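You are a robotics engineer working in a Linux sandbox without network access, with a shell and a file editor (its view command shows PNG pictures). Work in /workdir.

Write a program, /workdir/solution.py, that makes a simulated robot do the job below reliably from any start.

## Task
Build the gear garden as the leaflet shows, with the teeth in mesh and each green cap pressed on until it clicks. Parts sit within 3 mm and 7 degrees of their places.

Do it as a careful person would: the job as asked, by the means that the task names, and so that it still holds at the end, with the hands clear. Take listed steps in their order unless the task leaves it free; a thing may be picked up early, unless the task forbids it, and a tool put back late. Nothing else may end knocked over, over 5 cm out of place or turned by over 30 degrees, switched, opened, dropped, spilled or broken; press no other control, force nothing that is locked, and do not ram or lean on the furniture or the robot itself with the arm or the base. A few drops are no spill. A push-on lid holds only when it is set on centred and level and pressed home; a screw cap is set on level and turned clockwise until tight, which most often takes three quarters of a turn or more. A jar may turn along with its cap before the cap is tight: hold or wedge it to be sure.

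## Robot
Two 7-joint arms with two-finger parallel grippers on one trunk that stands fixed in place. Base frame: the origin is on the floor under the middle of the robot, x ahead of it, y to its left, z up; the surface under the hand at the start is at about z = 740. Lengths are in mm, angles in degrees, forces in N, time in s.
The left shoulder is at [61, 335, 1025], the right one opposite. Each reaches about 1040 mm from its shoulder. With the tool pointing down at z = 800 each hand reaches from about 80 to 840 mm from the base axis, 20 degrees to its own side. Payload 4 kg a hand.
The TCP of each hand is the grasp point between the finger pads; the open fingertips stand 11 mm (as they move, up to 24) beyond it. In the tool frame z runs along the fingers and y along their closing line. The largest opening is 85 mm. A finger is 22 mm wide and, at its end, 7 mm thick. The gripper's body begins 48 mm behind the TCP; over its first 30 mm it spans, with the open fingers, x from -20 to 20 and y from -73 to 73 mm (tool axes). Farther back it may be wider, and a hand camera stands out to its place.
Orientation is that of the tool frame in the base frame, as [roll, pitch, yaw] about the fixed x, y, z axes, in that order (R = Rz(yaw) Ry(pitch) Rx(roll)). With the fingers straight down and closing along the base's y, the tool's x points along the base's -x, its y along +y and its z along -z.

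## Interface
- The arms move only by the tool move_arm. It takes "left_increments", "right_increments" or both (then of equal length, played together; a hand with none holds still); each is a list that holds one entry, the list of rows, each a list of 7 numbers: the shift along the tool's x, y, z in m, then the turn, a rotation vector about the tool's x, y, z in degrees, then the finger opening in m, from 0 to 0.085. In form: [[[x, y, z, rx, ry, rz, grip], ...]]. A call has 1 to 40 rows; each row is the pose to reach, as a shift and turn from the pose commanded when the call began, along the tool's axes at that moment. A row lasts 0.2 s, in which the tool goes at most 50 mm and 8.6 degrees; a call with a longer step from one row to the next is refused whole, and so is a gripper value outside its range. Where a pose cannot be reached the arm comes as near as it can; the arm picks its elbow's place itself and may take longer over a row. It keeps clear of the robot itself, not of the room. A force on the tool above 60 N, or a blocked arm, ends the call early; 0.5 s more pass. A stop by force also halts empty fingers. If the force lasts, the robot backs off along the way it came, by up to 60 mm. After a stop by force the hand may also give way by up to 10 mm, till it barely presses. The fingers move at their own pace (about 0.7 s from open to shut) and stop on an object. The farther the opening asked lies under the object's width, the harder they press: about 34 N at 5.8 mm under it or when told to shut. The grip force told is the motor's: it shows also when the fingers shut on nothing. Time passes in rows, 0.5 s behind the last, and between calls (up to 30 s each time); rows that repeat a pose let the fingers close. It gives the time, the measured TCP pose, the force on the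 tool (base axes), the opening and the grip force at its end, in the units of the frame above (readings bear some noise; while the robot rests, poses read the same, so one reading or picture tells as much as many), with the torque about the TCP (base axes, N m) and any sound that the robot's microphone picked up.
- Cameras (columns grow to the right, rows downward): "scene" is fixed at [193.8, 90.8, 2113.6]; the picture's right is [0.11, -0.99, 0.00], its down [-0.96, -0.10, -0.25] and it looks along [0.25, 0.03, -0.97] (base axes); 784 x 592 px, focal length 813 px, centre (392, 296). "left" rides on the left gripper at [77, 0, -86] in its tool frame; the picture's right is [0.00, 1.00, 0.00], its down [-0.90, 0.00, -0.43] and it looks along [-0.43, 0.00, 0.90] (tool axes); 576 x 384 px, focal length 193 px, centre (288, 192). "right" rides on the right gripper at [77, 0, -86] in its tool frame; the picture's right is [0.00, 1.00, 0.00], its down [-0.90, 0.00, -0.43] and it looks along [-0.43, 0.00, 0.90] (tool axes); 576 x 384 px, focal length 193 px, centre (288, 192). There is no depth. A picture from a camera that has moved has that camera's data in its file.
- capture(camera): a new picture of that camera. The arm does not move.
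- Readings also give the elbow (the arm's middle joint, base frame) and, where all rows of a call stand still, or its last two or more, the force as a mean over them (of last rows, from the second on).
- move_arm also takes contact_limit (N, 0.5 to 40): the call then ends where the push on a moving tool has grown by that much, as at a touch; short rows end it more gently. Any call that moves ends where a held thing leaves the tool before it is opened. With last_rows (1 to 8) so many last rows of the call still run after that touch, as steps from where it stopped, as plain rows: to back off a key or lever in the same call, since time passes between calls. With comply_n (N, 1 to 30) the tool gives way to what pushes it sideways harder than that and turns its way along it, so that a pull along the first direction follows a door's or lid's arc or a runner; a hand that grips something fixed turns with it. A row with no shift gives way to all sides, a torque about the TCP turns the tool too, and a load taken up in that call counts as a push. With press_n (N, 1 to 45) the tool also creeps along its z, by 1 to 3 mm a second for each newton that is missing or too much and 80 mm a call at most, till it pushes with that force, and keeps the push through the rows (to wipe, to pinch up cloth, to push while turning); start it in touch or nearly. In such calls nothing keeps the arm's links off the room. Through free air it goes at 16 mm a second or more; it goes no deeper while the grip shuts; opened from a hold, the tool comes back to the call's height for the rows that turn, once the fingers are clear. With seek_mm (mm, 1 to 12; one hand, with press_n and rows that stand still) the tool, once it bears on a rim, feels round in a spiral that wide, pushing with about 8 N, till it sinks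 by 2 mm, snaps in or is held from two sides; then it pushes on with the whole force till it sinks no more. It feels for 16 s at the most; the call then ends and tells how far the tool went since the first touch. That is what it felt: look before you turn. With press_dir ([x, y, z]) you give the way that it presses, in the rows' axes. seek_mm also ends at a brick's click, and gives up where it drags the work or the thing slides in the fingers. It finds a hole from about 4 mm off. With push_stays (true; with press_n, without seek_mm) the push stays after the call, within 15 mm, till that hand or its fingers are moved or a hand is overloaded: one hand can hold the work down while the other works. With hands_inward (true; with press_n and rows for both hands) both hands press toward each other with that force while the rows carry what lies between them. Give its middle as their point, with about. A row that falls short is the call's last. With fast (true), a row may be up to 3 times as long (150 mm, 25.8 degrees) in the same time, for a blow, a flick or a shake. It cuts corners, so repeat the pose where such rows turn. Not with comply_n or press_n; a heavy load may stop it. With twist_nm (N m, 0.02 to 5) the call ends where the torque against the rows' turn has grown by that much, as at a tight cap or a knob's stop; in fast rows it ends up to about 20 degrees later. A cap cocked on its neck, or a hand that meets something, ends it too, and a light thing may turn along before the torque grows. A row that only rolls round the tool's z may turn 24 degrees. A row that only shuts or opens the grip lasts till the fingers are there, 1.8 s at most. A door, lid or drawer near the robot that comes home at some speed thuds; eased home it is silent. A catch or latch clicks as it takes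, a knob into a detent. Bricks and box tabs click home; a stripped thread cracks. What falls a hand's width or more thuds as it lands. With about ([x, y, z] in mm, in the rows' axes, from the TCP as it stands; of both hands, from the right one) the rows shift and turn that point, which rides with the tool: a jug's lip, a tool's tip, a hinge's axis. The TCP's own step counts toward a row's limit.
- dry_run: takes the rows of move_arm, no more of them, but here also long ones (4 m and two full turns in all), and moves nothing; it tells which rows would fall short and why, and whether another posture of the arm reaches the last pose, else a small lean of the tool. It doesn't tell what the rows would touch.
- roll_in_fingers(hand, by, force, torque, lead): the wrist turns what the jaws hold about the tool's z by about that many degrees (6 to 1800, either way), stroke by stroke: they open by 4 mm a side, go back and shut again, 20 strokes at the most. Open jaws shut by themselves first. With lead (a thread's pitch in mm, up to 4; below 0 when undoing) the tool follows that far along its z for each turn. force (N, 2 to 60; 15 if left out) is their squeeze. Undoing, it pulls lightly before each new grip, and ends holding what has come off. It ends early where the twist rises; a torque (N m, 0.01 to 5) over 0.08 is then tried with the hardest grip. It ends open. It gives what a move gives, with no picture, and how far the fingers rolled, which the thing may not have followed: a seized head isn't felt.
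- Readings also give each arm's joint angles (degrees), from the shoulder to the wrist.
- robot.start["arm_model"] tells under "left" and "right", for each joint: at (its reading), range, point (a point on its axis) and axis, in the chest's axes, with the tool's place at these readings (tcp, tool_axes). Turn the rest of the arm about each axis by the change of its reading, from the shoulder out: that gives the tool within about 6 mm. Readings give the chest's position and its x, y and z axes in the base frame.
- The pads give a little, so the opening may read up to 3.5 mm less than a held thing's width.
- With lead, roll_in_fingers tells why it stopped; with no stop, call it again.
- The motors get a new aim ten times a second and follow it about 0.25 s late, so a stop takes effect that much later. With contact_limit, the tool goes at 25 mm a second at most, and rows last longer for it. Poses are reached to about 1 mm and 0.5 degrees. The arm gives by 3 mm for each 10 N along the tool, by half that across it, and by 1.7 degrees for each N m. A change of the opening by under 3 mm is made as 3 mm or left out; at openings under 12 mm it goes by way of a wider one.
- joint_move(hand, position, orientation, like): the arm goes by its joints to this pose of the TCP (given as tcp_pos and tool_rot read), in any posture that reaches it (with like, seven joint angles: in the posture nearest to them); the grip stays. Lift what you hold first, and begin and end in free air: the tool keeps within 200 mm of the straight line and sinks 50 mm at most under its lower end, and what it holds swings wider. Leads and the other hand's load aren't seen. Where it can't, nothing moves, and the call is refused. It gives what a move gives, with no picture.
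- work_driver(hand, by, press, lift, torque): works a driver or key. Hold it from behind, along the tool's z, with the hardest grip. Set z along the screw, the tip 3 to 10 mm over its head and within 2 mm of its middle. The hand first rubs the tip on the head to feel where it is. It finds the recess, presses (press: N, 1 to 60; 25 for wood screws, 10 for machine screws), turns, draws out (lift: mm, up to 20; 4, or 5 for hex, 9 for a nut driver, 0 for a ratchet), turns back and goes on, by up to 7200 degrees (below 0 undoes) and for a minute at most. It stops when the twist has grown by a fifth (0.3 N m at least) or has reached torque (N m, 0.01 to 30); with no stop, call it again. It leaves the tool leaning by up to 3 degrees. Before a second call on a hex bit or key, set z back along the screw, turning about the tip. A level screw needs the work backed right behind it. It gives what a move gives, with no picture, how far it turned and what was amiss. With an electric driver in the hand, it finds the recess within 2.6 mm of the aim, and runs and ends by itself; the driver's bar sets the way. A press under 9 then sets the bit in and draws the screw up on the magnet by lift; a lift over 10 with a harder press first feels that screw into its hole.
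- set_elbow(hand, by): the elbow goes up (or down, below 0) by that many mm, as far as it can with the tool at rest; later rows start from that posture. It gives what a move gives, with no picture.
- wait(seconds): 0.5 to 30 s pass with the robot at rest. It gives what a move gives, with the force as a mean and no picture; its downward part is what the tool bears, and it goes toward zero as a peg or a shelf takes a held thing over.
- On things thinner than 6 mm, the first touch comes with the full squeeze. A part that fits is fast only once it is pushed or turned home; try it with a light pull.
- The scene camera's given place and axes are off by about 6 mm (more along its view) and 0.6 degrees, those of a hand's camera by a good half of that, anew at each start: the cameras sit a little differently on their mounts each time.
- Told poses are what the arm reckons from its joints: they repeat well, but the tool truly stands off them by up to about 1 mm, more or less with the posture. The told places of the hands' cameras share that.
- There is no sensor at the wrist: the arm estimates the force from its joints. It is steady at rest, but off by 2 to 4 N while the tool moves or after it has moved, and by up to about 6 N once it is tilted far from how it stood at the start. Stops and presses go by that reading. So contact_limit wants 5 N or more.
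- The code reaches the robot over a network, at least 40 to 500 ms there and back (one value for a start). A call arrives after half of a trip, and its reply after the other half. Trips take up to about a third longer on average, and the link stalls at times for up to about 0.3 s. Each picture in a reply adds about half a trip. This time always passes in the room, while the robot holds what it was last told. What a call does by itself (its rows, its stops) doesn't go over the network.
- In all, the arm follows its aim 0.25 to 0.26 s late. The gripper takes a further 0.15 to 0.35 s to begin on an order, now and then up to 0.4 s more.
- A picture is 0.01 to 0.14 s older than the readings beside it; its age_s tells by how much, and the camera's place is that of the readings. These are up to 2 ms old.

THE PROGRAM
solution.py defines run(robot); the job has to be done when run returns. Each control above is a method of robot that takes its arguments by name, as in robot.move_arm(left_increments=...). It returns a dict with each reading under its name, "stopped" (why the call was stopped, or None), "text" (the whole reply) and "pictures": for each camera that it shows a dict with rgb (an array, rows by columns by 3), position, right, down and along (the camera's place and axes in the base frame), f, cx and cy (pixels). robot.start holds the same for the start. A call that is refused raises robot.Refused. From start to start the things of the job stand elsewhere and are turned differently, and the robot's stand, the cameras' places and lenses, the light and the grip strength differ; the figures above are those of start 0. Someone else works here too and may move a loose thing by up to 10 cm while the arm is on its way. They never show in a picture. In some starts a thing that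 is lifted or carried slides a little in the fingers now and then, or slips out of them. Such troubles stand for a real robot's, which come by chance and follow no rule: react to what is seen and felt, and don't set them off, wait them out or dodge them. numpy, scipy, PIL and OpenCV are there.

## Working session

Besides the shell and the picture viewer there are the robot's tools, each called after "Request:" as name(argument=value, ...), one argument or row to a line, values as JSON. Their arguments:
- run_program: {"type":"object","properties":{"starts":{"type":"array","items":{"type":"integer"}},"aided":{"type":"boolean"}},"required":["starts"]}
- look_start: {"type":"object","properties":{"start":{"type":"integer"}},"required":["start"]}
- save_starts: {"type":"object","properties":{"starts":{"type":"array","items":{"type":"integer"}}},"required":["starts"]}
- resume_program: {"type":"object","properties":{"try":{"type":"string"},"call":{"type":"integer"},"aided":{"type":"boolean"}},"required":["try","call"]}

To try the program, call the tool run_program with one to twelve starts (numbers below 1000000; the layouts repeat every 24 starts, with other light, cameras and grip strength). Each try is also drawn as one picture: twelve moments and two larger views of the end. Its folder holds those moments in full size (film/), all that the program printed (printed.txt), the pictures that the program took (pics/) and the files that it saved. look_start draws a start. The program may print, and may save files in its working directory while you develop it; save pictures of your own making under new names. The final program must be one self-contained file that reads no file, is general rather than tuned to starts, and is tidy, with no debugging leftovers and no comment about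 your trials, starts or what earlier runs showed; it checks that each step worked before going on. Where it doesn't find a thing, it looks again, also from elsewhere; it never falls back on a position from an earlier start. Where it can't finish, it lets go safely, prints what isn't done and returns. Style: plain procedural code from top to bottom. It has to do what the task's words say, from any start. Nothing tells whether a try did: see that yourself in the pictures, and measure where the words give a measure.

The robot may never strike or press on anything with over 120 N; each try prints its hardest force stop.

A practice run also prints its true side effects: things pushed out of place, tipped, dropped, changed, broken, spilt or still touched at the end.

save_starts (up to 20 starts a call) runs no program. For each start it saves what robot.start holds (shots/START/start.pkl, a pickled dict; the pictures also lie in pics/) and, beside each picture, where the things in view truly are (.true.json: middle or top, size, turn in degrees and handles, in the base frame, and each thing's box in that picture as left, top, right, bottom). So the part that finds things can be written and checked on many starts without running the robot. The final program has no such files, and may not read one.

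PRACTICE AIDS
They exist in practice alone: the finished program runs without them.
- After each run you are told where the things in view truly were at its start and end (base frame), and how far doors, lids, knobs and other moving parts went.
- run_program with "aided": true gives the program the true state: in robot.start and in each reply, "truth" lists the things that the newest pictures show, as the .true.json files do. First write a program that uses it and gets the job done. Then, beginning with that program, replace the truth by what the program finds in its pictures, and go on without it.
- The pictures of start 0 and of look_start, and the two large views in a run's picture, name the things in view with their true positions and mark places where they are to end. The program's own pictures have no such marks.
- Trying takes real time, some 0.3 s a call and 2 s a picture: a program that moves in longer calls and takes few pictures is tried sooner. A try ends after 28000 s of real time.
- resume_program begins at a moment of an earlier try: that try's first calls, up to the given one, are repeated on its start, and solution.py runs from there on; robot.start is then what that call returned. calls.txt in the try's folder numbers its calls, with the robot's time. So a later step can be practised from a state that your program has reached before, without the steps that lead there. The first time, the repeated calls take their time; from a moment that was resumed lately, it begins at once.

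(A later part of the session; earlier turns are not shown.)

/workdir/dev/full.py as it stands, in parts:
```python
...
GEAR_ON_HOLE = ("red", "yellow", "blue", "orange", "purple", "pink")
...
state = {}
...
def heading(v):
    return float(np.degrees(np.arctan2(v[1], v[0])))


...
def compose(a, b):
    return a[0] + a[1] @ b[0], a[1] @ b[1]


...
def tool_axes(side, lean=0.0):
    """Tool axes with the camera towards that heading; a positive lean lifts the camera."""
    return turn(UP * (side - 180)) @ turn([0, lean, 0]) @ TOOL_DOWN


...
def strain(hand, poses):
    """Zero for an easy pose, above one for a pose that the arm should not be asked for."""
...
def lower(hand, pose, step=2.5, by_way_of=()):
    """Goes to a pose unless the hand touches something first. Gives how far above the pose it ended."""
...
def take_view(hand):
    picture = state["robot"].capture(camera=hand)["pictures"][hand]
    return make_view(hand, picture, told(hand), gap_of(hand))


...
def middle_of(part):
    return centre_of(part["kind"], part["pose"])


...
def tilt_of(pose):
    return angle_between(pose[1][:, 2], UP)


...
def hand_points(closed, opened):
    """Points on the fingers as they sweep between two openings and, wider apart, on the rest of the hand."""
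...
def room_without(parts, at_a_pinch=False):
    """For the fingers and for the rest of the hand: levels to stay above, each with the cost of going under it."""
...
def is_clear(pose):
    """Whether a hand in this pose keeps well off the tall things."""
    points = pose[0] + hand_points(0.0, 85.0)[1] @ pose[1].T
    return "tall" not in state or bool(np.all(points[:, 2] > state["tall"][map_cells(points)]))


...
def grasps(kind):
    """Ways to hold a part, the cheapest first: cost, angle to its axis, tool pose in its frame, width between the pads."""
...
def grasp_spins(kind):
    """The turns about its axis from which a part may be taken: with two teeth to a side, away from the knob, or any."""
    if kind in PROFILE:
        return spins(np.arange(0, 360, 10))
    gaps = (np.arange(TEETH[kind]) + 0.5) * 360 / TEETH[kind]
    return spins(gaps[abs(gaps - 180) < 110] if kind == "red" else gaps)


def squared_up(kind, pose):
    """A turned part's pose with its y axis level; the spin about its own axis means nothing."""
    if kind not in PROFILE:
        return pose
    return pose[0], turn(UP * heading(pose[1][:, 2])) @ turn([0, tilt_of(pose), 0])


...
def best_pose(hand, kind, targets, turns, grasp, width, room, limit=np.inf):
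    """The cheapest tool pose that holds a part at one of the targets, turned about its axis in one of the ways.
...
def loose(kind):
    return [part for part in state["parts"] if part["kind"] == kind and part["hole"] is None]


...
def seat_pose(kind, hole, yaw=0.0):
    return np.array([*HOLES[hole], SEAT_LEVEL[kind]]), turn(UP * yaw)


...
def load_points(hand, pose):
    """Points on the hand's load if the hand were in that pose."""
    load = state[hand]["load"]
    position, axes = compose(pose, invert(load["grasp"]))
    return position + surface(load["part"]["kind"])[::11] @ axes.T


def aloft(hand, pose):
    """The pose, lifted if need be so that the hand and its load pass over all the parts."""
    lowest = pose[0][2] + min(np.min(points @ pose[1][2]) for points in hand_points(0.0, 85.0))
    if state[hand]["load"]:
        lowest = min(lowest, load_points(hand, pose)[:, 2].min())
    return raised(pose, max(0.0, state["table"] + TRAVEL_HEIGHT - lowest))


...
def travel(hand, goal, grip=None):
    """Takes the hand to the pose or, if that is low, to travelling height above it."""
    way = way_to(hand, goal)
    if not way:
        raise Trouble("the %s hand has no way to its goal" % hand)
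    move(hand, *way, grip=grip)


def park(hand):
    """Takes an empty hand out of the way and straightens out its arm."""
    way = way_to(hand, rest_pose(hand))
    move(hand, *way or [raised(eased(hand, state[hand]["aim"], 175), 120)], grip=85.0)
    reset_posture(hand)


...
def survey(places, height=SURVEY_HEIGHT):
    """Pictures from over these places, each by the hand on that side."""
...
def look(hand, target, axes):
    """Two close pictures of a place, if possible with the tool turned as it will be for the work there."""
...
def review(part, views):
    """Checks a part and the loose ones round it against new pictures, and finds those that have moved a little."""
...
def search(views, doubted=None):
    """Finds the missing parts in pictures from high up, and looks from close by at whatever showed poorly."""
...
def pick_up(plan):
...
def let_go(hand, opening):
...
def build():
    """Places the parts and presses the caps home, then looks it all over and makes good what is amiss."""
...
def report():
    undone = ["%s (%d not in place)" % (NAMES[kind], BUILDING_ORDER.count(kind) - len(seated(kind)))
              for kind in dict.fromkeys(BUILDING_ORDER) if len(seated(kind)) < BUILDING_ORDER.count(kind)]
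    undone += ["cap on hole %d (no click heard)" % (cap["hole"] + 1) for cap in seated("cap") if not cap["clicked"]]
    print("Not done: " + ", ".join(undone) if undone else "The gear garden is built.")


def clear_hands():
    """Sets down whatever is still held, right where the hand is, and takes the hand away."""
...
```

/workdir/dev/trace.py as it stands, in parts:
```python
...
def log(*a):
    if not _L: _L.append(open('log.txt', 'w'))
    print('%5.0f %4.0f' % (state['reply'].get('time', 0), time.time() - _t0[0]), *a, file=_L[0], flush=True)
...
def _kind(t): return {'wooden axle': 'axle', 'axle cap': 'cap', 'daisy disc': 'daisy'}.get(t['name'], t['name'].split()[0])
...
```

```bash
cd /workdir; grep -v "found 0.80" runs/046_start2405/log.txt | cut -c1-200 | head -90
```

```text
 1579   15   found 0.72 cap [772.  -40.3 757.3] t0 h162 err [ 0.  -1.3  0.3] t0
 1579   15   found 0.68 cap [627.4 -75.  756.9] t0 h50 err [-0.6 -1.  -0.1] t0
 1579   15 find_parts 3 views, to #5 missing {'cap': 1}
 1593   28    refit #9 True 0.82 cap [771.9 -40.4 757.8] t0 h179 err [-0.1 -1.4  0.8] t0
 1593   30 find_parts 2 views, to #9 missing {'cap': 1}
 1602   39    refit #11 True 0.74 cap [627.7 -74.8 758.1] t0 h129 err [-0.3 -0.8  1.1] t0
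 1602   41 find_parts 2 views, to #11 missing {'cap': 1}
 1602   42 NO SCATTER 540 -338
 1610   49    refit #13 True 0.81 cap [771.9 -40.3 758.6] t0 h-98 err [-0.1 -1.3  1.6] t0
 1610   51 find_parts 2 views, to #13 missing {'cap': 1}
 1626   65    refit #15 True 0.81 cap [772.1 -40.5 758.2] t0 h-142 err [ 0.1 -1.5  1.2] t0
 1626   66 find_parts 2 views, to #15 missing {'cap': 1}
 1639   77    grip 0.0 -> 19.9 26.8
 1641   80 TROUBLE in put_aside there is no way to set the cap down
 1641   80 Traceback (most recent call last):
  File "solution.py", line 2343, in run
    try: _run(robot)
         ~~~~^^^^^^^
  File "solution.py", line 2363, in _run
    experiment()
    ~~~~~~~~~~^^
  File "solution.py", line 2385, in experiment
    scatter('cap',[(540,-338,range(0,360,30)),(880,-230,range(0,360,30))])
    ~~~~~~~^^^^^^^^^^^^^^^^^^^^^^^^^^^^^^^^^^^^^^^^^^^^^^^^^^^^^^^^^^^^^^^
  File "solution.py", line 2378, in scatter
    plan=dict(best_plan(kind,part['pose'],goal,room,{}),part=part); pick_up(plan); put_aside(plan['hand'],goal,room)
                                                                                   ~~~~~~~~~^^^^^^^^^^^^^^^^^^^^^^^^
  File "solution.py", line 2294, in g
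    try: r = f(*a, **k)
             ~^^^^^^^^^
  File "solution.py", line 2114, in put_aside
    part, place = state[hand]["load"]["part"], place_for_load(hand, goal, room)
                                               ~~~~~~~~~~~~~~^^^^^^^^^^^^^^^^^^
  File "solution.py", line 2033, in place_for_load
    raise Trouble("there is no way to set the %s down" % NAMES[load["part"]["kind"]])
<run_path>.Trouble: there is no way to set the cap down

 1641   80 end
```

```bash
cd /workdir/dev; cat > xs.py <<'E'
def scatter(kind,places):
    for x,y in places:
        hand='right' if y<0 else 'left'; state['busy']==hand or (park(state['busy']),state.update(busy=hand))
        spot=np.array([x,y,state['table']])
        for part in sorted(loose(kind),key=tilt_of_part):
            review(part,look(hand,middle_of(part),tool_axes(0))); room=room_without([part]); pose=squared_up(kind,part['pose'])
            c,_,g,w=next(g for g in grasps(kind) if g[1]==0); pick=best_pose(hand,kind,[pose],grasp_spins(kind),g,w,room)
            if pick: break
        pick_up(dict(part=part,hand=hand,pick=pick,width=w))
        out=heading(spot-state[hand]['shoulder']); O=[]
        for side in range(0,360,20):
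            for lean in (50,-50):
                p=(spot,tool_axes(side,lean)); L=load_points(hand,p); low=min(L[:,2].min(),(p[0]+hand_points(20.,34.)[0]@p[1].T)[:,2].min(),(p[0]+hand_points(20.,34.)[1]@p[1].T)[:,2].min()-8)
                p=(spot+np.r_[spot[:2]-L.mean(0)[:2],state['table']+3-low],p[1])
                if is_clear(p): O.append((max(strain(hand,p),strain(hand,aloft(hand,p))),p))
        p=min(O,key=lambda o:o[0])[1]; travel(hand,p); lower(hand,p); let_go(hand,34.); take_view(hand)
        log('SCATTERED',x,y,[(t['centre'],t['tilt']) for t in _T['t'] if _kind(t)==kind and np.linalg.norm(np.array(t['centre'])-spot)<150]); state['parts']=[q for q in state['parts'] if q is not part]
    park(state['busy'])
def tilt_of_part(p): return tilt_of(p['pose'])
E
cat xs.py > x9.py; cat >> x9.py <<'E'
def experiment():
    mk=lambda k,h,y=0: dict(kind=k,pose=compose(state['board'],seat_pose(k,h,y)),hole=h,support=.8,clicked=False)
    state['parts']=[mk('axle',h) for h in range(6)]+[mk(k,h,y) for h,(k,y) in enumerate(zip(GEAR_ON_HOLE,(-108,40,112,40,126,-34)))]+[mk('daisy',2,-40)]+[mk('cap',h) for h in range(3,6)]
    search(survey([np.array([x,y,760.]) for x,y in ((630,-75),(700,-50),(770,-40))]))
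    scatter('cap',[(545,-335),(860,-240)])
    build(); clear_hands(); report()
E
python mkresume.py 042_start2405 40 x9.py
```

```text
(no output)
```

Request:
resume_program(
  try="042_start2405",
  call=1474,
  aided=true,
)

```text
start 2405: the program ran to its end; ended at 1638 s after 62 calls; force stops 0; side effects: none; picture: runs/047_start2405/film.png
truly, at the start (base frame, mm): wooden axle middle [471.0, -65.0, 774.0], turned -32.0 degrees; red gear middle [547.0, 505.0, 770.0], turned -117.0 degrees; wooden axle middle [523.0, -97.0, 781.0], turned -90.0 degrees; yellow gear middle [716.0, 409.0, 761.0], turned 164.0 degrees; wooden axle middle [670.0, -256.0, 748.0], turned 9.0 degrees; blue gear middle [414.0, 394.0, 748.0], turned -101.0 degrees; wooden axle middle [457.0, -159.0, 765.0], turned 86.0 degrees; orange gear middle [457.0, 272.0, 758.0], turned -21.0 degrees; wooden axle middle [448.0, -6.0, 765.0], turned 70.0 degrees; purple gear middle [730.0, 538.0, 759.0], turned -156.0 degrees; wooden axle middle [741.0, 45.0, 774.0], turned 102.0 degrees; pink gear middle [765.0, 316.0, 761.0], turned -42.0 degrees; daisy disc middle [763.0, -95.0, 765.0], turned -90.0 degrees; axle cap middle [628.0, -74.0, 757.0], turned -1.0 degrees; axle cap middle [746.0, -170.0, 757.0], turned 61.0 degrees; axle cap middle [651.0, -153.0, 757.0], turned 21.0 degrees
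truly, at the end (base frame, mm): red gear middle [585.0, 269.0, 796.0], turned -108.0 degrees; wooden axle middle [585.0, 269.0, 783.0], turned -94.0 degrees; yellow gear middle [624.0, 236.0, 787.0], turned 40.0 degrees; wooden axle middle [624.0, 236.0, 783.0], turned 133.0 degrees; blue gear middle [608.0, 193.0, 783.0], turned 112.0 degrees; orange gear middle [637.0, 157.0, 787.0], turned 40.0 degrees; purple gear middle [616.0, 111.0, 787.0], turned 127.0 degrees; wooden axle middle [608.0, 192.0, 783.0], turned 152.0 degrees; pink gear middle [590.0, 62.0, 787.0], turned -34.0 degrees; daisy disc middle [609.0, 193.0, 795.0], turned -40.0 degrees; axle cap middle [544.0, -345.0, 748.0], turned 49.0 degrees; axle cap middle [590.0, 62.0, 810.0], turned 81.0 degrees; axle cap middle [616.0, 111.0, 810.0], turned 38.0 degrees; axle cap middle [772.0, -39.0, 757.0], turned -91.0 degrees; axle cap middle [219.0, -5.0, 750.0], turned -60.0 degrees; axle cap middle [637.0, 157.0, 810.0], turned -31.0 degrees
Traceback (most recent call last):
  File "solution.py", line 2343, in run
    try: _run(robot)
         ~~~~^^^^^^^
  File "solution.py", line 2363, in _run
    experiment()
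    ~~~~~~~~~~^^
  File "solution.py", line 2389, in experiment
    scatter('cap',[(545,-335),(860,-240)])
    ~~~~~~~^^^^^^^^^^^^^^^^^^^^^^^^^^^^^^^
  File "solution.py", line 2374, in scatter
    pick_up(dict(part=part,hand=hand,pick=pick,width=w))
    ~~~~~~~^^^^^^^^^^^^^^^^^^^^^^^^^^^^^^^^^^^^^^^^^^^^^
  File "solution.py", line 2294, in g
    try: r = f(*a, **k)
             ~^^^^^^^^^
  File "solution.py", line 1953, in pick_up
    part, hand, pose = plan["part"], plan["hand"], plan["pick"]["pose"]
                                                   ~~~~~~~~~~~~^^^^^^^^
TypeError: 'NoneType' object is not subscriptable
```

```bash
cd /workdir; grep -v "found 0.80" runs/047_start2405/log.txt | grep -v -E "press_n|lower short [01]\.|seat . offset" | cut -c1-200 | head -90
```

```text
 1578   14   found 0.74 cap [772.1 -40.1 757.8] t0 h152 err [ 0.1 -1.1  0.8] t0
 1578   14   found 0.70 cap [627.5 -74.8 757.5] t0 h65 err [-0.5 -0.8  0.5] t0
 1578   14   found 0.48 cap [528.2  28.9 781.3] t90 h-0
 1578   14 find_parts 3 views, to #5 missing {}
 1585   21    refit #7 False 0.48 cap [528.2  28.9 781.3] t90 h-0
 1585   21    forget cap [528.2  28.9 781.3] t90 h-0 None
 1585   22 find_parts 2 views, to #7 missing {'cap': 1}
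 1593   30    refit #9 True 0.79 cap [771.9 -40.3 757.8] t0 h124 err [-0.1 -1.3  0.8] t0
 1593   32 find_parts 2 views, to #9 missing {'cap': 1}
 1600   40    refit #11 True 0.77 cap [628. -75. 758.] t0 h70 err [ 0. -1.  1.] t0
 1600   42 find_parts 2 views, to #11 missing {'cap': 1}
 1613   53    grip 0.0 -> 19.9 26.7
 1627   70    lower short -0.2 xy [-0.2 -0.1] F [ 0.6 -1.  -0.3]
 1631   75 SCATTERED 545 -335 [([544.0, -345.0, 748.0], 0)]
 1638   81    refit #15 True 0.81 cap [771.9 -40.2 757.6] t0 h180 err [-0.1 -1.2  0.6] t0
 1638   82 find_parts 2 views, to #15 missing {'cap': 2}
 1638   82 TROUBLE in pick_up BUG Traceback (most recent call last):
  File "solution.py", line 2294, in g
    try: r = f(*a, **k)
             ~^^^^^^^^^
  File "solution.py", line 1953, in pick_up
    part, hand, pose = plan["part"], plan["hand"], plan["pick"]["pose"]
                                                   ~~~~~~~~~~~~^^^^^^^^
TypeError: 'NoneType' object is not subscriptable

 1638   82 Traceback (most recent call last):
  File "solution.py", line 2343, in run
    try: _run(robot)
         ~~~~^^^^^^^
  File "solution.py", line 2363, in _run
    experiment()
    ~~~~~~~~~~^^
  File "solution.py", line 2389, in experiment
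    scatter('cap',[(545,-335),(860,-240)])
    ~~~~~~~^^^^^^^^^^^^^^^^^^^^^^^^^^^^^^^
  File "solution.py", line 2374, in scatter
    pick_up(dict(part=part,hand=hand,pick=pick,width=w))
    ~~~~~~~^^^^^^^^^^^^^^^^^^^^^^^^^^^^^^^^^^^^^^^^^^^^^
  File "solution.py", line 2294, in g
    try: r = f(*a, **k)
             ~^^^^^^^^^
  File "solution.py", line 1953, in pick_up
    part, hand, pose = plan["part"], plan["hand"], plan["pick"]["pose"]
                                                   ~~~~~~~~~~~~^^^^^^^^
TypeError: 'NoneType' object is not subscriptable

 1638   82 end
```

```bash
cd /workdir && cat mk.sh && ./mk.sh && wc -l solution.py && awk 'length>128' solution.py | head && python -m pyflakes solution.py 2>&1 | head; ls
```

```text
#!/bin/sh
cd /workdir; cat src/*.py $1 > solution.py; python -m py_compile solution.py && rm -rf __pycache__
2269 solution.py
python3.13: No module named pyflakes
dev
mk.sh
pics
runs
shots
solution.py
solution_042.py
src
src_031
src_034
src_040
src_042
src_hub
start0
```

```bash
cd /workdir && sed -n 1,420p solution.py
```

```text
"""Builds the gear garden: six axles, six gears in mesh, the daisy and six caps.

Lengths are in mm and angles in degrees. A pose is a pair (position, rotation matrix).
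A part's own frame has its origin in the middle of its foot and z along its axis.
"""
from collections import Counter
from functools import cache
from itertools import product

import cv2
import numpy as np
from scipy import ndimage
from scipy.optimize import least_squares
from scipy.spatial.distance import cdist
from scipy.spatial.transform import Rotation

HANDS = ("left", "right")
UP = np.array([0.0, 0.0, 1.0])

# The robot.
UPPER_ARM, FOREARM, WRIST_TO_TCP = 420.7, 314.5, 309.0
CAMERA_AT = np.array([77.0, 0.0, -86.0])
CAMERA_AXES = np.array([[0.0, -0.9027, -0.4303], [1.0, 0.0, 0.0], [0.0, -0.4303, 0.9027]])
TOOL_DOWN = np.diag([-1.0, 1.0, -1.0])
# How far the arm's aim sinks under the tool for each newton that it presses with.
ARM_GIVE = 0.7
# Three edges of an open finger's pad that the hand camera sees against the background (tool axes).
PAD_EDGES = np.array([[[9.3, 43.8, 10], [9.3, 47.5, 10]], [[8, 42.36, 10], [-6, 42.36, 10]],
                      [[-10.5, 42.63, 5], [-10.5, 42.63, -20]]])
# A finger as three blocks: half width, thickness, and from how far behind its tip to how far.
FINGER_BLOCKS = ((11, 8, 0, 10), (12, 13, 10, 24), (14, 18, 24, 37))
# Corners of the boxes round the gripper's body, its base, the camera and the wrist (tool axes).
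HAND_BOXES = (((-20, -73, -78), (20, 73, -48)), ((-38, -38, -130), (38, 38, -78)), ((-50, -30, -130), (70, 30, -90)),
              ((68, -16, -124), (104, 16, -79)), ((-48, -45, -165), (70, 45, -130)), ((-48, -48, -300), (48, 48, -165)))

# The kit. Holes are given from the board's middle; x runs from the grass to the sky.
BOARD_SIZE, GRASS_LENGTH = (160.0, 280.0), 272.0
BOARD_HEIGHT, MAT_HEIGHT, RACK_HEIGHT = 22.0, 9.0, 21.0
HOLES = np.array([[-10.0, 103.05], [28.95, 70.1], [13.1, 26.9], [42.65, -8.3], [21.15, -54.45], [-5.1, -103.75]])
HOLE_RADIUS = 4.0
RACK_HOLES = np.array(list(product((-25.0, 25.0), (-45.0, 0.0, 45.0))))
LEAFLET_HEIGHT, LEAFLET_LEAN = 260.0, 15.0
GEAR_ON_HOLE = ("red", "yellow", "blue", "orange", "purple", "pink")
TEETH = dict(red=12, yellow=8, blue=10, orange=8, purple=12, pink=10, daisy=8)
MODULE, GEAR_BODY, HUB_RADIUS, BORE_RADIUS = 5.0, 12.0, 12.0, 6.0
TOOTH_FLANK = np.array([[-6.0, 2.9], [-3.0, 3.45], [0.0, 3.2], [2.0, 2.4], [4.0, 1.3]])
KNOB_AT, KNOB_RADIUS, KNOB_TOP = 20.0, 4.5, 42.0
PETAL_AT, PETAL_RADIUS = 15.2, 7.45
PEG_LENGTH, COLLAR_RADIUS, COLLAR_TOP, SHAFT_TOP = 13.0, 10.0, 17.0, 42.0
HEIGHT = dict(axle=50.0, cap=17.0, daisy=8.0, red=24.0, yellow=24.0, blue=16.0, orange=24.0, purple=24.0, pink=24.0)
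# Radius and height along the outside of the turned parts, from the middle of the foot to the middle of the top.
PROFILE = dict(
    axle=np.array([[0, 0], [3.2, 0], [3.9, 0.8], [3.9, PEG_LENGTH], [COLLAR_RADIUS, PEG_LENGTH],
                   [COLLAR_RADIUS, COLLAR_TOP], [5.9, COLLAR_TOP], [5.9, 40.5], [4.5, SHAFT_TOP], [3, SHAFT_TOP],
                   [3, 49], [2, 50], [0, 50]]),
    cap=np.array([[0, 0], [10, 0], [10, 13], [9.3, 15], [7.5, 16.2], [0, 17]]))
PAINT = dict(axle=(180, 145, 110), cap=(80, 150, 102), daisy=(232, 236, 240), red=(190, 72, 70), yellow=(218, 183, 65),
             blue=(67, 117, 197), orange=(243, 149, 76), purple=(113, 81, 166), pink=(233, 157, 192), mat=(78, 83, 94))
BUILDING_ORDER = ("axle",) * 6 + ("blue", "yellow", "red", "orange", "purple", "pink", "daisy") + ("cap",) * 6
SEAT_LEVEL = dict(axle=-PEG_LENGTH, daisy=20.0, cap=30.5, **dict.fromkeys(GEAR_ON_HOLE, 4.0))
# How a part is held: its width there, the opening to ask for, and the stretch of its axis that the pads may cover.
HOLD = dict(dict.fromkeys(GEAR_ON_HOLE, (21.0, 15.0, 2.5, 12.0)), daisy=(40.8, 37.5, 0.0, 8.0),
            axle=(11.8, 0.0, 19.5, 41.0), cap=(20.0, 0.0, 0.5, 13.5))
# A gear may crack if squeezed across, so it is pinched by two teeth, with the pads this far from its axis.
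PINCH_AT = dict(red=26.3, yellow=14.3, blue=20.5, orange=14.3, purple=26.3, pink=20.5)
# If the fingers close farther than this, the card is giving way, and other teeth have to be taken.
LEAST_PINCH = dict(red=20.2, yellow=18.2, blue=19.8, orange=18.2, purple=20.2, pink=19.8)
MOST_LEAN = dict(dict.fromkeys(TEETH, 45.0), axle=72.0, cap=56.0)
LYING_TILT = dict(axle=100.0, cap=90.0)
# A cap rests on its foot, its side, its rounded shoulder or its top.
CAP_RESTS, SELF_RIGHTING_TILT = (0, 90, 118, 180), 16.0
# The share of a part's outline that the pictures have to show for it to count as seen.
ENOUGH = dict(dict.fromkeys(GEAR_ON_HOLE, 0.35), daisy=0.45, cap=0.45, axle=0.35)
# How far over its seat a part stops at the least when it misses.
LEAST_MISS = dict(dict.fromkeys(GEAR_ON_HOLE, 10.0), axle=PEG_LENGTH, daisy=8.0, cap=6.5)
# How far over its seat a gear is last looked at, just clear of the axle's tip.
GEAR_OVER_TIP = 36.0
# What to try after a miss: shifts along and across the finger pads or, on a neighbour's teeth, turns in teeth.
SHIFTS = ((1.5, 0), (-1.5, 0), (0.75, 1.3), (-0.75, -1.3), (0.75, -1.3), (-0.75, 1.3), (3, 0), (-3, 0),
          (4.5, 0), (-4.5, 0), (2.25, 1.3), (-2.25, -1.3), (2.25, -1.3), (-2.25, 1.3), (0, 2.6), (0, -2.6))
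TOOTH_TURNS = (0.12, -0.12, 0.25, -0.25, 0.38, -0.38)
TOUCH = 5.5
MOST_TRIES = 12
PRESSING_FORCES = (10.0, 16.0, 22.0, 28.0, 34.0, 40.0, 45.0)
NAMES = dict({name: name + " gear" for name in GEAR_ON_HOLE}, axle="axle", cap="cap", daisy="daisy")

# Camera side, lean and camera height for the pictures that set a hand camera right.
CALIBRATION_POSES = ((0, 10, 190), (65, 0, 165), (125, 0, 165), (60, 25, 175), (0, -15, 150), (-60, 25, 175),
                     (-65, 0, 165), (-125, 0, 165))
# The camera's height for a first survey of the table; shifts and heights for further ones.
SURVEY_HEIGHT, FURTHER_SURVEYS = 215.0, ((50, 195.0), (0, 170.0), (25, 240.0), (75, 170.0), (-25, 195.0), (0, 215.0))
# Places round one half of the work area, from the board's middle, to which a dropped part may roll.
OUTSKIRTS = ((190, 330), (190, 470), (190, 610), (50, 610), (-90, 610), (-220, 610),
             (-345, 600), (-345, 490), (-345, 380), (-345, 270), (-345, 160), (-345, 50))
TABLE_HEIGHT, TRAVEL_HEIGHT, HEAP_HEIGHT = 740.0, 88.0, 60.0
# How far to either side of the board the kit lies about, and how far out the arms may go.
WORK_AREA_HALF_WIDTH, ARM_ROOM_HALF_WIDTH = 480.0, 780.0
MAP_CORNER, MAP_SIZE = np.array([100.0, -700.0]), (1000, 1600)

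state = {}


class Trouble(Exception):
    """A step went wrong; the hands have to be freed and the scene looked at again."""


SETBACKS = (Trouble, ValueError, LookupError, StopIteration, cv2.error)


# ---------------------------------------------------------------- geometry

def unit(v):
    v = np.asarray(v, float)
    return v / np.maximum(np.linalg.norm(v, axis=-1, keepdims=True), 1e-9)


def turn(vector):
    return Rotation.from_rotvec(np.asarray(vector, float), degrees=True).as_matrix()


def turn_vector(matrix):
    return Rotation.from_matrix(matrix).as_rotvec(degrees=True)


def wrap(angle, period=360.0):
    return (angle + period / 2) % period - period / 2


def heading(v):
    return float(np.degrees(np.arctan2(v[1], v[0])))


def level(angle):
    return np.array([np.cos(np.radians(angle)), np.sin(np.radians(angle)), 0.0])


def angle_between(a, b):
    return float(np.degrees(np.arccos(np.clip(np.dot(unit(a), unit(b)), -1, 1))))


def swing(a, b):
    """The shortest rotation vector that takes direction a to direction b."""
    axis = np.cross(a, b)
    if np.linalg.norm(axis) < 1e-9:
        axis = np.cross(a, [0.36, 0.48, 0.8])
    return unit(axis) * angle_between(a, b)


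def compose(a, b):
    return a[0] + a[1] @ b[0], a[1] @ b[1]


def invert(a):
    return -a[1].T @ a[0], a[1].T


def raised(pose, by):
    return pose[0] + by * UP, pose[1]


def tool_axes(side, lean=0.0):
    """Tool axes with the camera towards that heading; a positive lean lifts the camera."""
    return turn(UP * (side - 180)) @ turn([0, lean, 0]) @ TOOL_DOWN


def camera_side(axes):
    return heading(np.cross(UP, axes[:, 1]))


# ---------------------------------------------------------------- arms

def tip_depth(gap):
    """How far the fingertips stand beyond the TCP at that opening."""
    return float(np.interp(gap, [0, 12, 24, 40, 55, 70, 85], [24.2, 24.5, 24.2, 22.8, 20.0, 16.2, 11.1]))


def arm_lines(hand, poses):
    """The lines from the shoulder to the wrist and to the elbow, for one pose or many, with the elbow up."""
    wrist = poses[0] - WRIST_TO_TCP * poses[1][..., 2] - state[hand]["shoulder"]
    along = unit(wrist)
    span = np.clip(np.linalg.norm(wrist, axis=-1, keepdims=True), 200.0, UPPER_ARM + FOREARM - 1)
    ahead = (UPPER_ARM ** 2 - FOREARM ** 2 + span ** 2) / (2 * span)
    return wrist, ahead * along + np.sqrt(UPPER_ARM ** 2 - ahead ** 2) * unit(UP - along[..., 2:] * along)


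def with_offsets(hand, pose, offsets):
    """Where the tool gets from a pose with nine small offsets: turns of the arm's first six joints and a shift."""
    wrist, elbow = arm_lines(hand, pose)
    hinge, forearm = np.cross(UP, wrist), wrist - elbow
    turns = unit([UP, hinge, elbow, hinge, forearm, np.cross(forearm, pose[1][:, 2])]) * offsets[:6, None]
    levers = pose[0] - state[hand]["shoulder"] - np.array([0 * UP] * 3 + [elbow, wrist, wrist])
    return pose[0] + np.radians(np.cross(turns, levers).sum(0)) + offsets[6:], turn(turns.sum(0)) @ pose[1]


def told(hand):
    """The tool's pose as the arm reckons it from its joints."""
    reply = state["reply"]
    return (np.array(reply[hand + "_tcp_pos"], float),
            Rotation.from_euler("xyz", reply[hand + "_tool_rot"], degrees=True).as_matrix())


def measured(hand):
    return with_offsets(hand, told(hand), state[hand]["offsets"])


def gap_of(hand):
    return float(state["reply"][hand + "_finger_gap"])


def squeeze_of(hand):
    return float(state["reply"][hand + "_gripper_force"])


def begin(robot):
    state.clear()
    state.update(robot=robot, reply=robot.start, parts=[], lost_at=[], blocks=[], rack_holes=[], busy="left", heard="",
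                 at_work=None, failures=[], surveys=0, table=TABLE_HEIGHT, board=(np.zeros(3), np.eye(3)),
                 heaps=np.zeros(MAP_SIZE, np.float32))
    for hand in HANDS:
        chest = np.array(robot.start["chest position"], float)
        state[hand] = dict(aim=told(hand), trust=1, grip=85.0, shunned=[], load=None, side=1.0 if hand == "left" else -1.0,
                           mount=np.zeros(6), offsets=np.zeros(9), gains=np.ones(3),
                           shoulder=chest + robot.start["arm_model"][hand]["point"][1])


def posture(hand, poses):
    """Reach, wrist bend and wrist twist that the arm needs for one pose or many."""
    wrist, elbow = arm_lines(hand, poses)
    across, aside, ahead = (np.sum(unit(wrist - elbow) * axis, -1) for axis in np.moveaxis(poses[1], -1, 0))
    return np.linalg.norm(wrist, axis=-1), np.degrees(np.arccos(np.clip(ahead, -1, 1))), np.degrees(np.arctan2(-aside, across))


def side_room(hand, points):
    """How much farther out to the side these points of an arm may go."""
    return ARM_ROOM_HALF_WIDTH - state[hand]["side"] * (np.asarray(points)[..., 1] - state["board"][0][1])


def strain(hand, poses):
    """Zero for an easy pose, above one for a pose that the arm should not be asked for."""
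    reach, bend, twist = posture(hand, poses)
    other, wrist = HANDS[hand == "left"], poses[0] - WRIST_TO_TCP * poses[1][..., 2]
    from_hand = np.minimum(*(np.linalg.norm((point - rest_pose(other)[0])[..., :2], axis=-1) for point in (poses[0], wrist)))
    from_shoulder = np.linalg.norm(wrist - state[other]["shoulder"], axis=-1)
    return np.max([0 * reach, (reach - 690) / 32, (400 - reach) / 90, (bend - 95) / 17, (45 - bend) / 33,
                   (abs(twist) - 105) / 60, (300 - from_hand) / 80, (280 - from_shoulder) / 100,
                   (180 - side_room(hand, wrist)) / 140, (180 - side_room(hand, poses[0])) / 140], 0)


def path_between(hand, start, twist, goal, step, turn_step):
    """Poses along a straight line; the tool turns the way round that the wrist allows."""
    tilts, yaws = [], []
    for pose in (start, goal):
        tilts.append(swing(-UP, pose[1][:, 2]))
        yaws.append(heading((turn(-tilts[-1]) @ pose[1])[:, 0]))
    shoulder = state[hand]["shoulder"]
    sweep = wrap(heading(goal[0] - shoulder) - heading(start[0] - shoulder))
    yaw = wrap(yaws[1] - yaws[0])
    if abs(yaw) > 25:
        expected = twist - posture(hand, goal)[2] + sweep
        yaw = expected + wrap(yaw - expected)
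    tilt = tilts[1] - tilts[0]
    count = int(np.ceil(max(1e-3, np.linalg.norm(goal[0] - start[0]) / step,
                            np.hypot(np.linalg.norm(tilt), yaw) / turn_step)))
    poses = [(start[0] + t * (goal[0] - start[0]),
              turn(tilts[0] + t * tilt) @ turn(UP * (yaws[0] + t * yaw - 180)) @ TOOL_DOWN)
             for t in np.arange(1, count + 1) / count]
    return poses, twist + sweep - yaw


def path_through(hand, goals, step, turn_step):
    start = state[hand]["aim"]
    twist = state[hand]["side"] * state["reply"][hand + "_joint angles"][6]
    poses = []
    for goal in goals:
        leg, twist = path_between(hand, start, twist, goal, step, turn_step)
        poses += leg
        start = goal
    return poses


def rows_for(hand, poses):
    """The poses as rows of move_arm; a turn goes on past half a circle instead of jumping back."""
    (origin, axes), *poses = (with_offsets(hand, pose, -state[hand]["offsets"]) for pose in [state[hand]["aim"], *poses])
    rows, before = [], np.zeros(3)
    for position, turned in poses:
        vector = turn_vector(axes.T @ turned)
        before = min(vector, vector - 360 * unit(vector), key=lambda option: np.linalg.norm(option - before))
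        rows.append([float(v) for v in (*(axes.T @ (position - origin) / 1000), *before, state[hand]["grip"] / 1000)])
    return [rows]


def send(hand, poses, free, **options):
    """One call of move_arm, keeping track of the pose that the arm is aiming at."""
    arm = state[hand]
    try:
        reply = state["reply"] = state["robot"].move_arm(**{hand + "_increments": rows_for(hand, poses)}, **options)
    except state["robot"].Refused as refusal:
        raise Trouble("a move was refused: %s" % refusal)
    state["heard"] += " ".join(line for line in reply["text"].splitlines() if line.startswith("heard"))
    aim, now = poses[-1], measured(hand)
    if reply["stopped"] or "press_n" in options or "comply_n" in options:
        arm["aim"], arm["trust"] = now, 0
    elif free and (arm["trust"] == 0 or np.linalg.norm(now[0] - aim[0]) < 2.5):
        arm["trust"] = min(arm["trust"] + 1, 3)
        share = 1 / arm["trust"]
        arm["aim"] = aim[0] + share * (now[0] - aim[0]), turn(share * turn_vector(now[1] @ aim[1].T)) @ aim[1]
    else:
        arm["aim"] = aim
    return reply


def tuck_elbow(hand):
    """Lifts an elbow that has sunk far out to the side, where there may be a wall; gives the room that it has left."""
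    elbow = state["reply"][hand + "_elbow"]
    sunk = (state[hand]["shoulder"] + arm_lines(hand, told(hand))[1])[2] - elbow[2]
    if side_room(hand, elbow) < 100 and sunk > 25:
        try:
            state["reply"] = state["robot"].set_elbow(hand=hand, by=float(sunk - 10))
        except state["robot"].Refused as refusal:
            raise Trouble("the %s elbow could not be lifted: %s" % (hand, refusal))
    return side_room(hand, state["reply"][hand + "_elbow"])


def move(hand, *goals, grip=None, step=45.0, turn_step=8.0):
    """Moves through free air and checks that the hand has arrived."""
    if grip is not None:
        state[hand]["grip"] = float(np.clip(grip, 0, 85))
    poses = path_through(hand, goals, step, turn_step) + [goals[-1]]
    while poses:
        count = int(np.clip(tuck_elbow(hand) / 30, 3, 40))
        reply, poses = send(hand, poses[:count], count >= len(poses)), poses[count:]
        if reply["stopped"]:
            raise Trouble("the %s hand was stopped: %s" % (hand, reply["stopped"]))
    for _ in range(2):
        if np.linalg.norm(measured(hand)[0] - goals[-1][0]) < 2:
            return
        state[hand].update(aim=measured(hand), trust=0)
        send(hand, path_through(hand, goals[-1:], step, turn_step) + [goals[-1]], True)
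    if np.linalg.norm(measured(hand)[0] - goals[-1][0]) > 3:
        raise Trouble("the %s hand fell short of its goal" % hand)


def can_follow(hand, poses):
    """Asks the robot whether the arm could go through these poses."""
    poses = poses[::-int(np.ceil(len(poses) / 40))][::-1]
    try:
        reply = state["robot"].dry_run(**{hand + "_increments": rows_for(hand, poses)})
    except state["robot"].Refused:
        return False
    return "would fall short" not in reply["text"]


def lower(hand, pose, step=2.5, by_way_of=()):
    """Goes to a pose unless the hand touches something first. Gives how far above the pose it ended."""
    poses = path_through(hand, [*by_way_of, pose], step, 4.0) + [pose]
    for first in range(0, len(poses), 40):
        if send(hand, poses[first:first + 40], False, contact_limit=TOUCH)["stopped"]:
            break
    return measured(hand)[0][2] - pose[0][2]


def set_grip(hand, gap):
    state[hand]["grip"] = float(np.clip(gap, 0, 85))
    return send(hand, [state[hand]["aim"]] * 3, False)


def rest_pose(hand):
    return state[hand]["shoulder"] + [400, 155 * state[hand]["side"] + 30, -25], tool_axes(0)


def reset_posture(hand):
    """Takes an empty hand to its resting pose by the joints, so that the elbow ends up on top."""
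    position, axes = rest_pose(hand)
    angles = Rotation.from_matrix(axes).as_euler("xyz", degrees=True)
    try:
        state["reply"] = state["robot"].joint_move(
            hand=hand, position=[float(v) for v in position], orientation=[float(v) for v in angles],
            like=[0.0, 10.0, 0.0, 110.0, 0.0, 60.0, 0.0])
    except state["robot"].Refused:
        return False
    state[hand].update(aim=measured(hand), trust=0)
    return not state["reply"]["stopped"]


# ---------------------------------------------------------------- cameras

def place_camera(view, mount):
    position, axes = view["tool"]
    view["at"] = position + axes @ (CAMERA_AT + mount[:3])
    view["axes"] = axes @ CAMERA_AXES @ turn(mount[3:])
    return view


def placed(view, mount, offsets):
    """A copy of a view, placed as it would be with this camera mount and these joint offsets."""
    return place_camera(dict(view, tool=with_offsets(view["hand"], view["told"], offsets)), mount)


def make_view(hand, picture, pose, gap):
    view = dict(hand=hand, picture=picture, rgb=np.asarray(picture["rgb"], np.uint8), f=float(picture["f"]),
                centre=np.array([picture["cx"] - 0.5, picture["cy"] - 0.5]), told=pose, gap=gap)
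    return placed(view, state[hand]["mount"], state[hand]["offsets"])


def take_view(hand):
    picture = state["robot"].capture(camera=hand)["pictures"][hand]
    return make_view(hand, picture, told(hand), gap_of(hand))


def project(view, points):
    q = (points - view["at"]) @ view["axes"]
    return q[..., :2] / np.maximum(q[..., 2:], 1.0) * view["f"] + view["centre"]


def on_plane(view, pixels, z):
    """Where the rays through these pixels meet the level z."""
    flat = (np.asarray(pixels, float) - view["centre"]) / view["f"]
    rays = np.concatenate([flat, np.ones(flat.shape[:-1] + (1,))], -1) @ view["axes"].T
    return view["at"] + rays * ((z - view["at"][2]) / np.minimum(rays[..., 2:], -1e-3))
```

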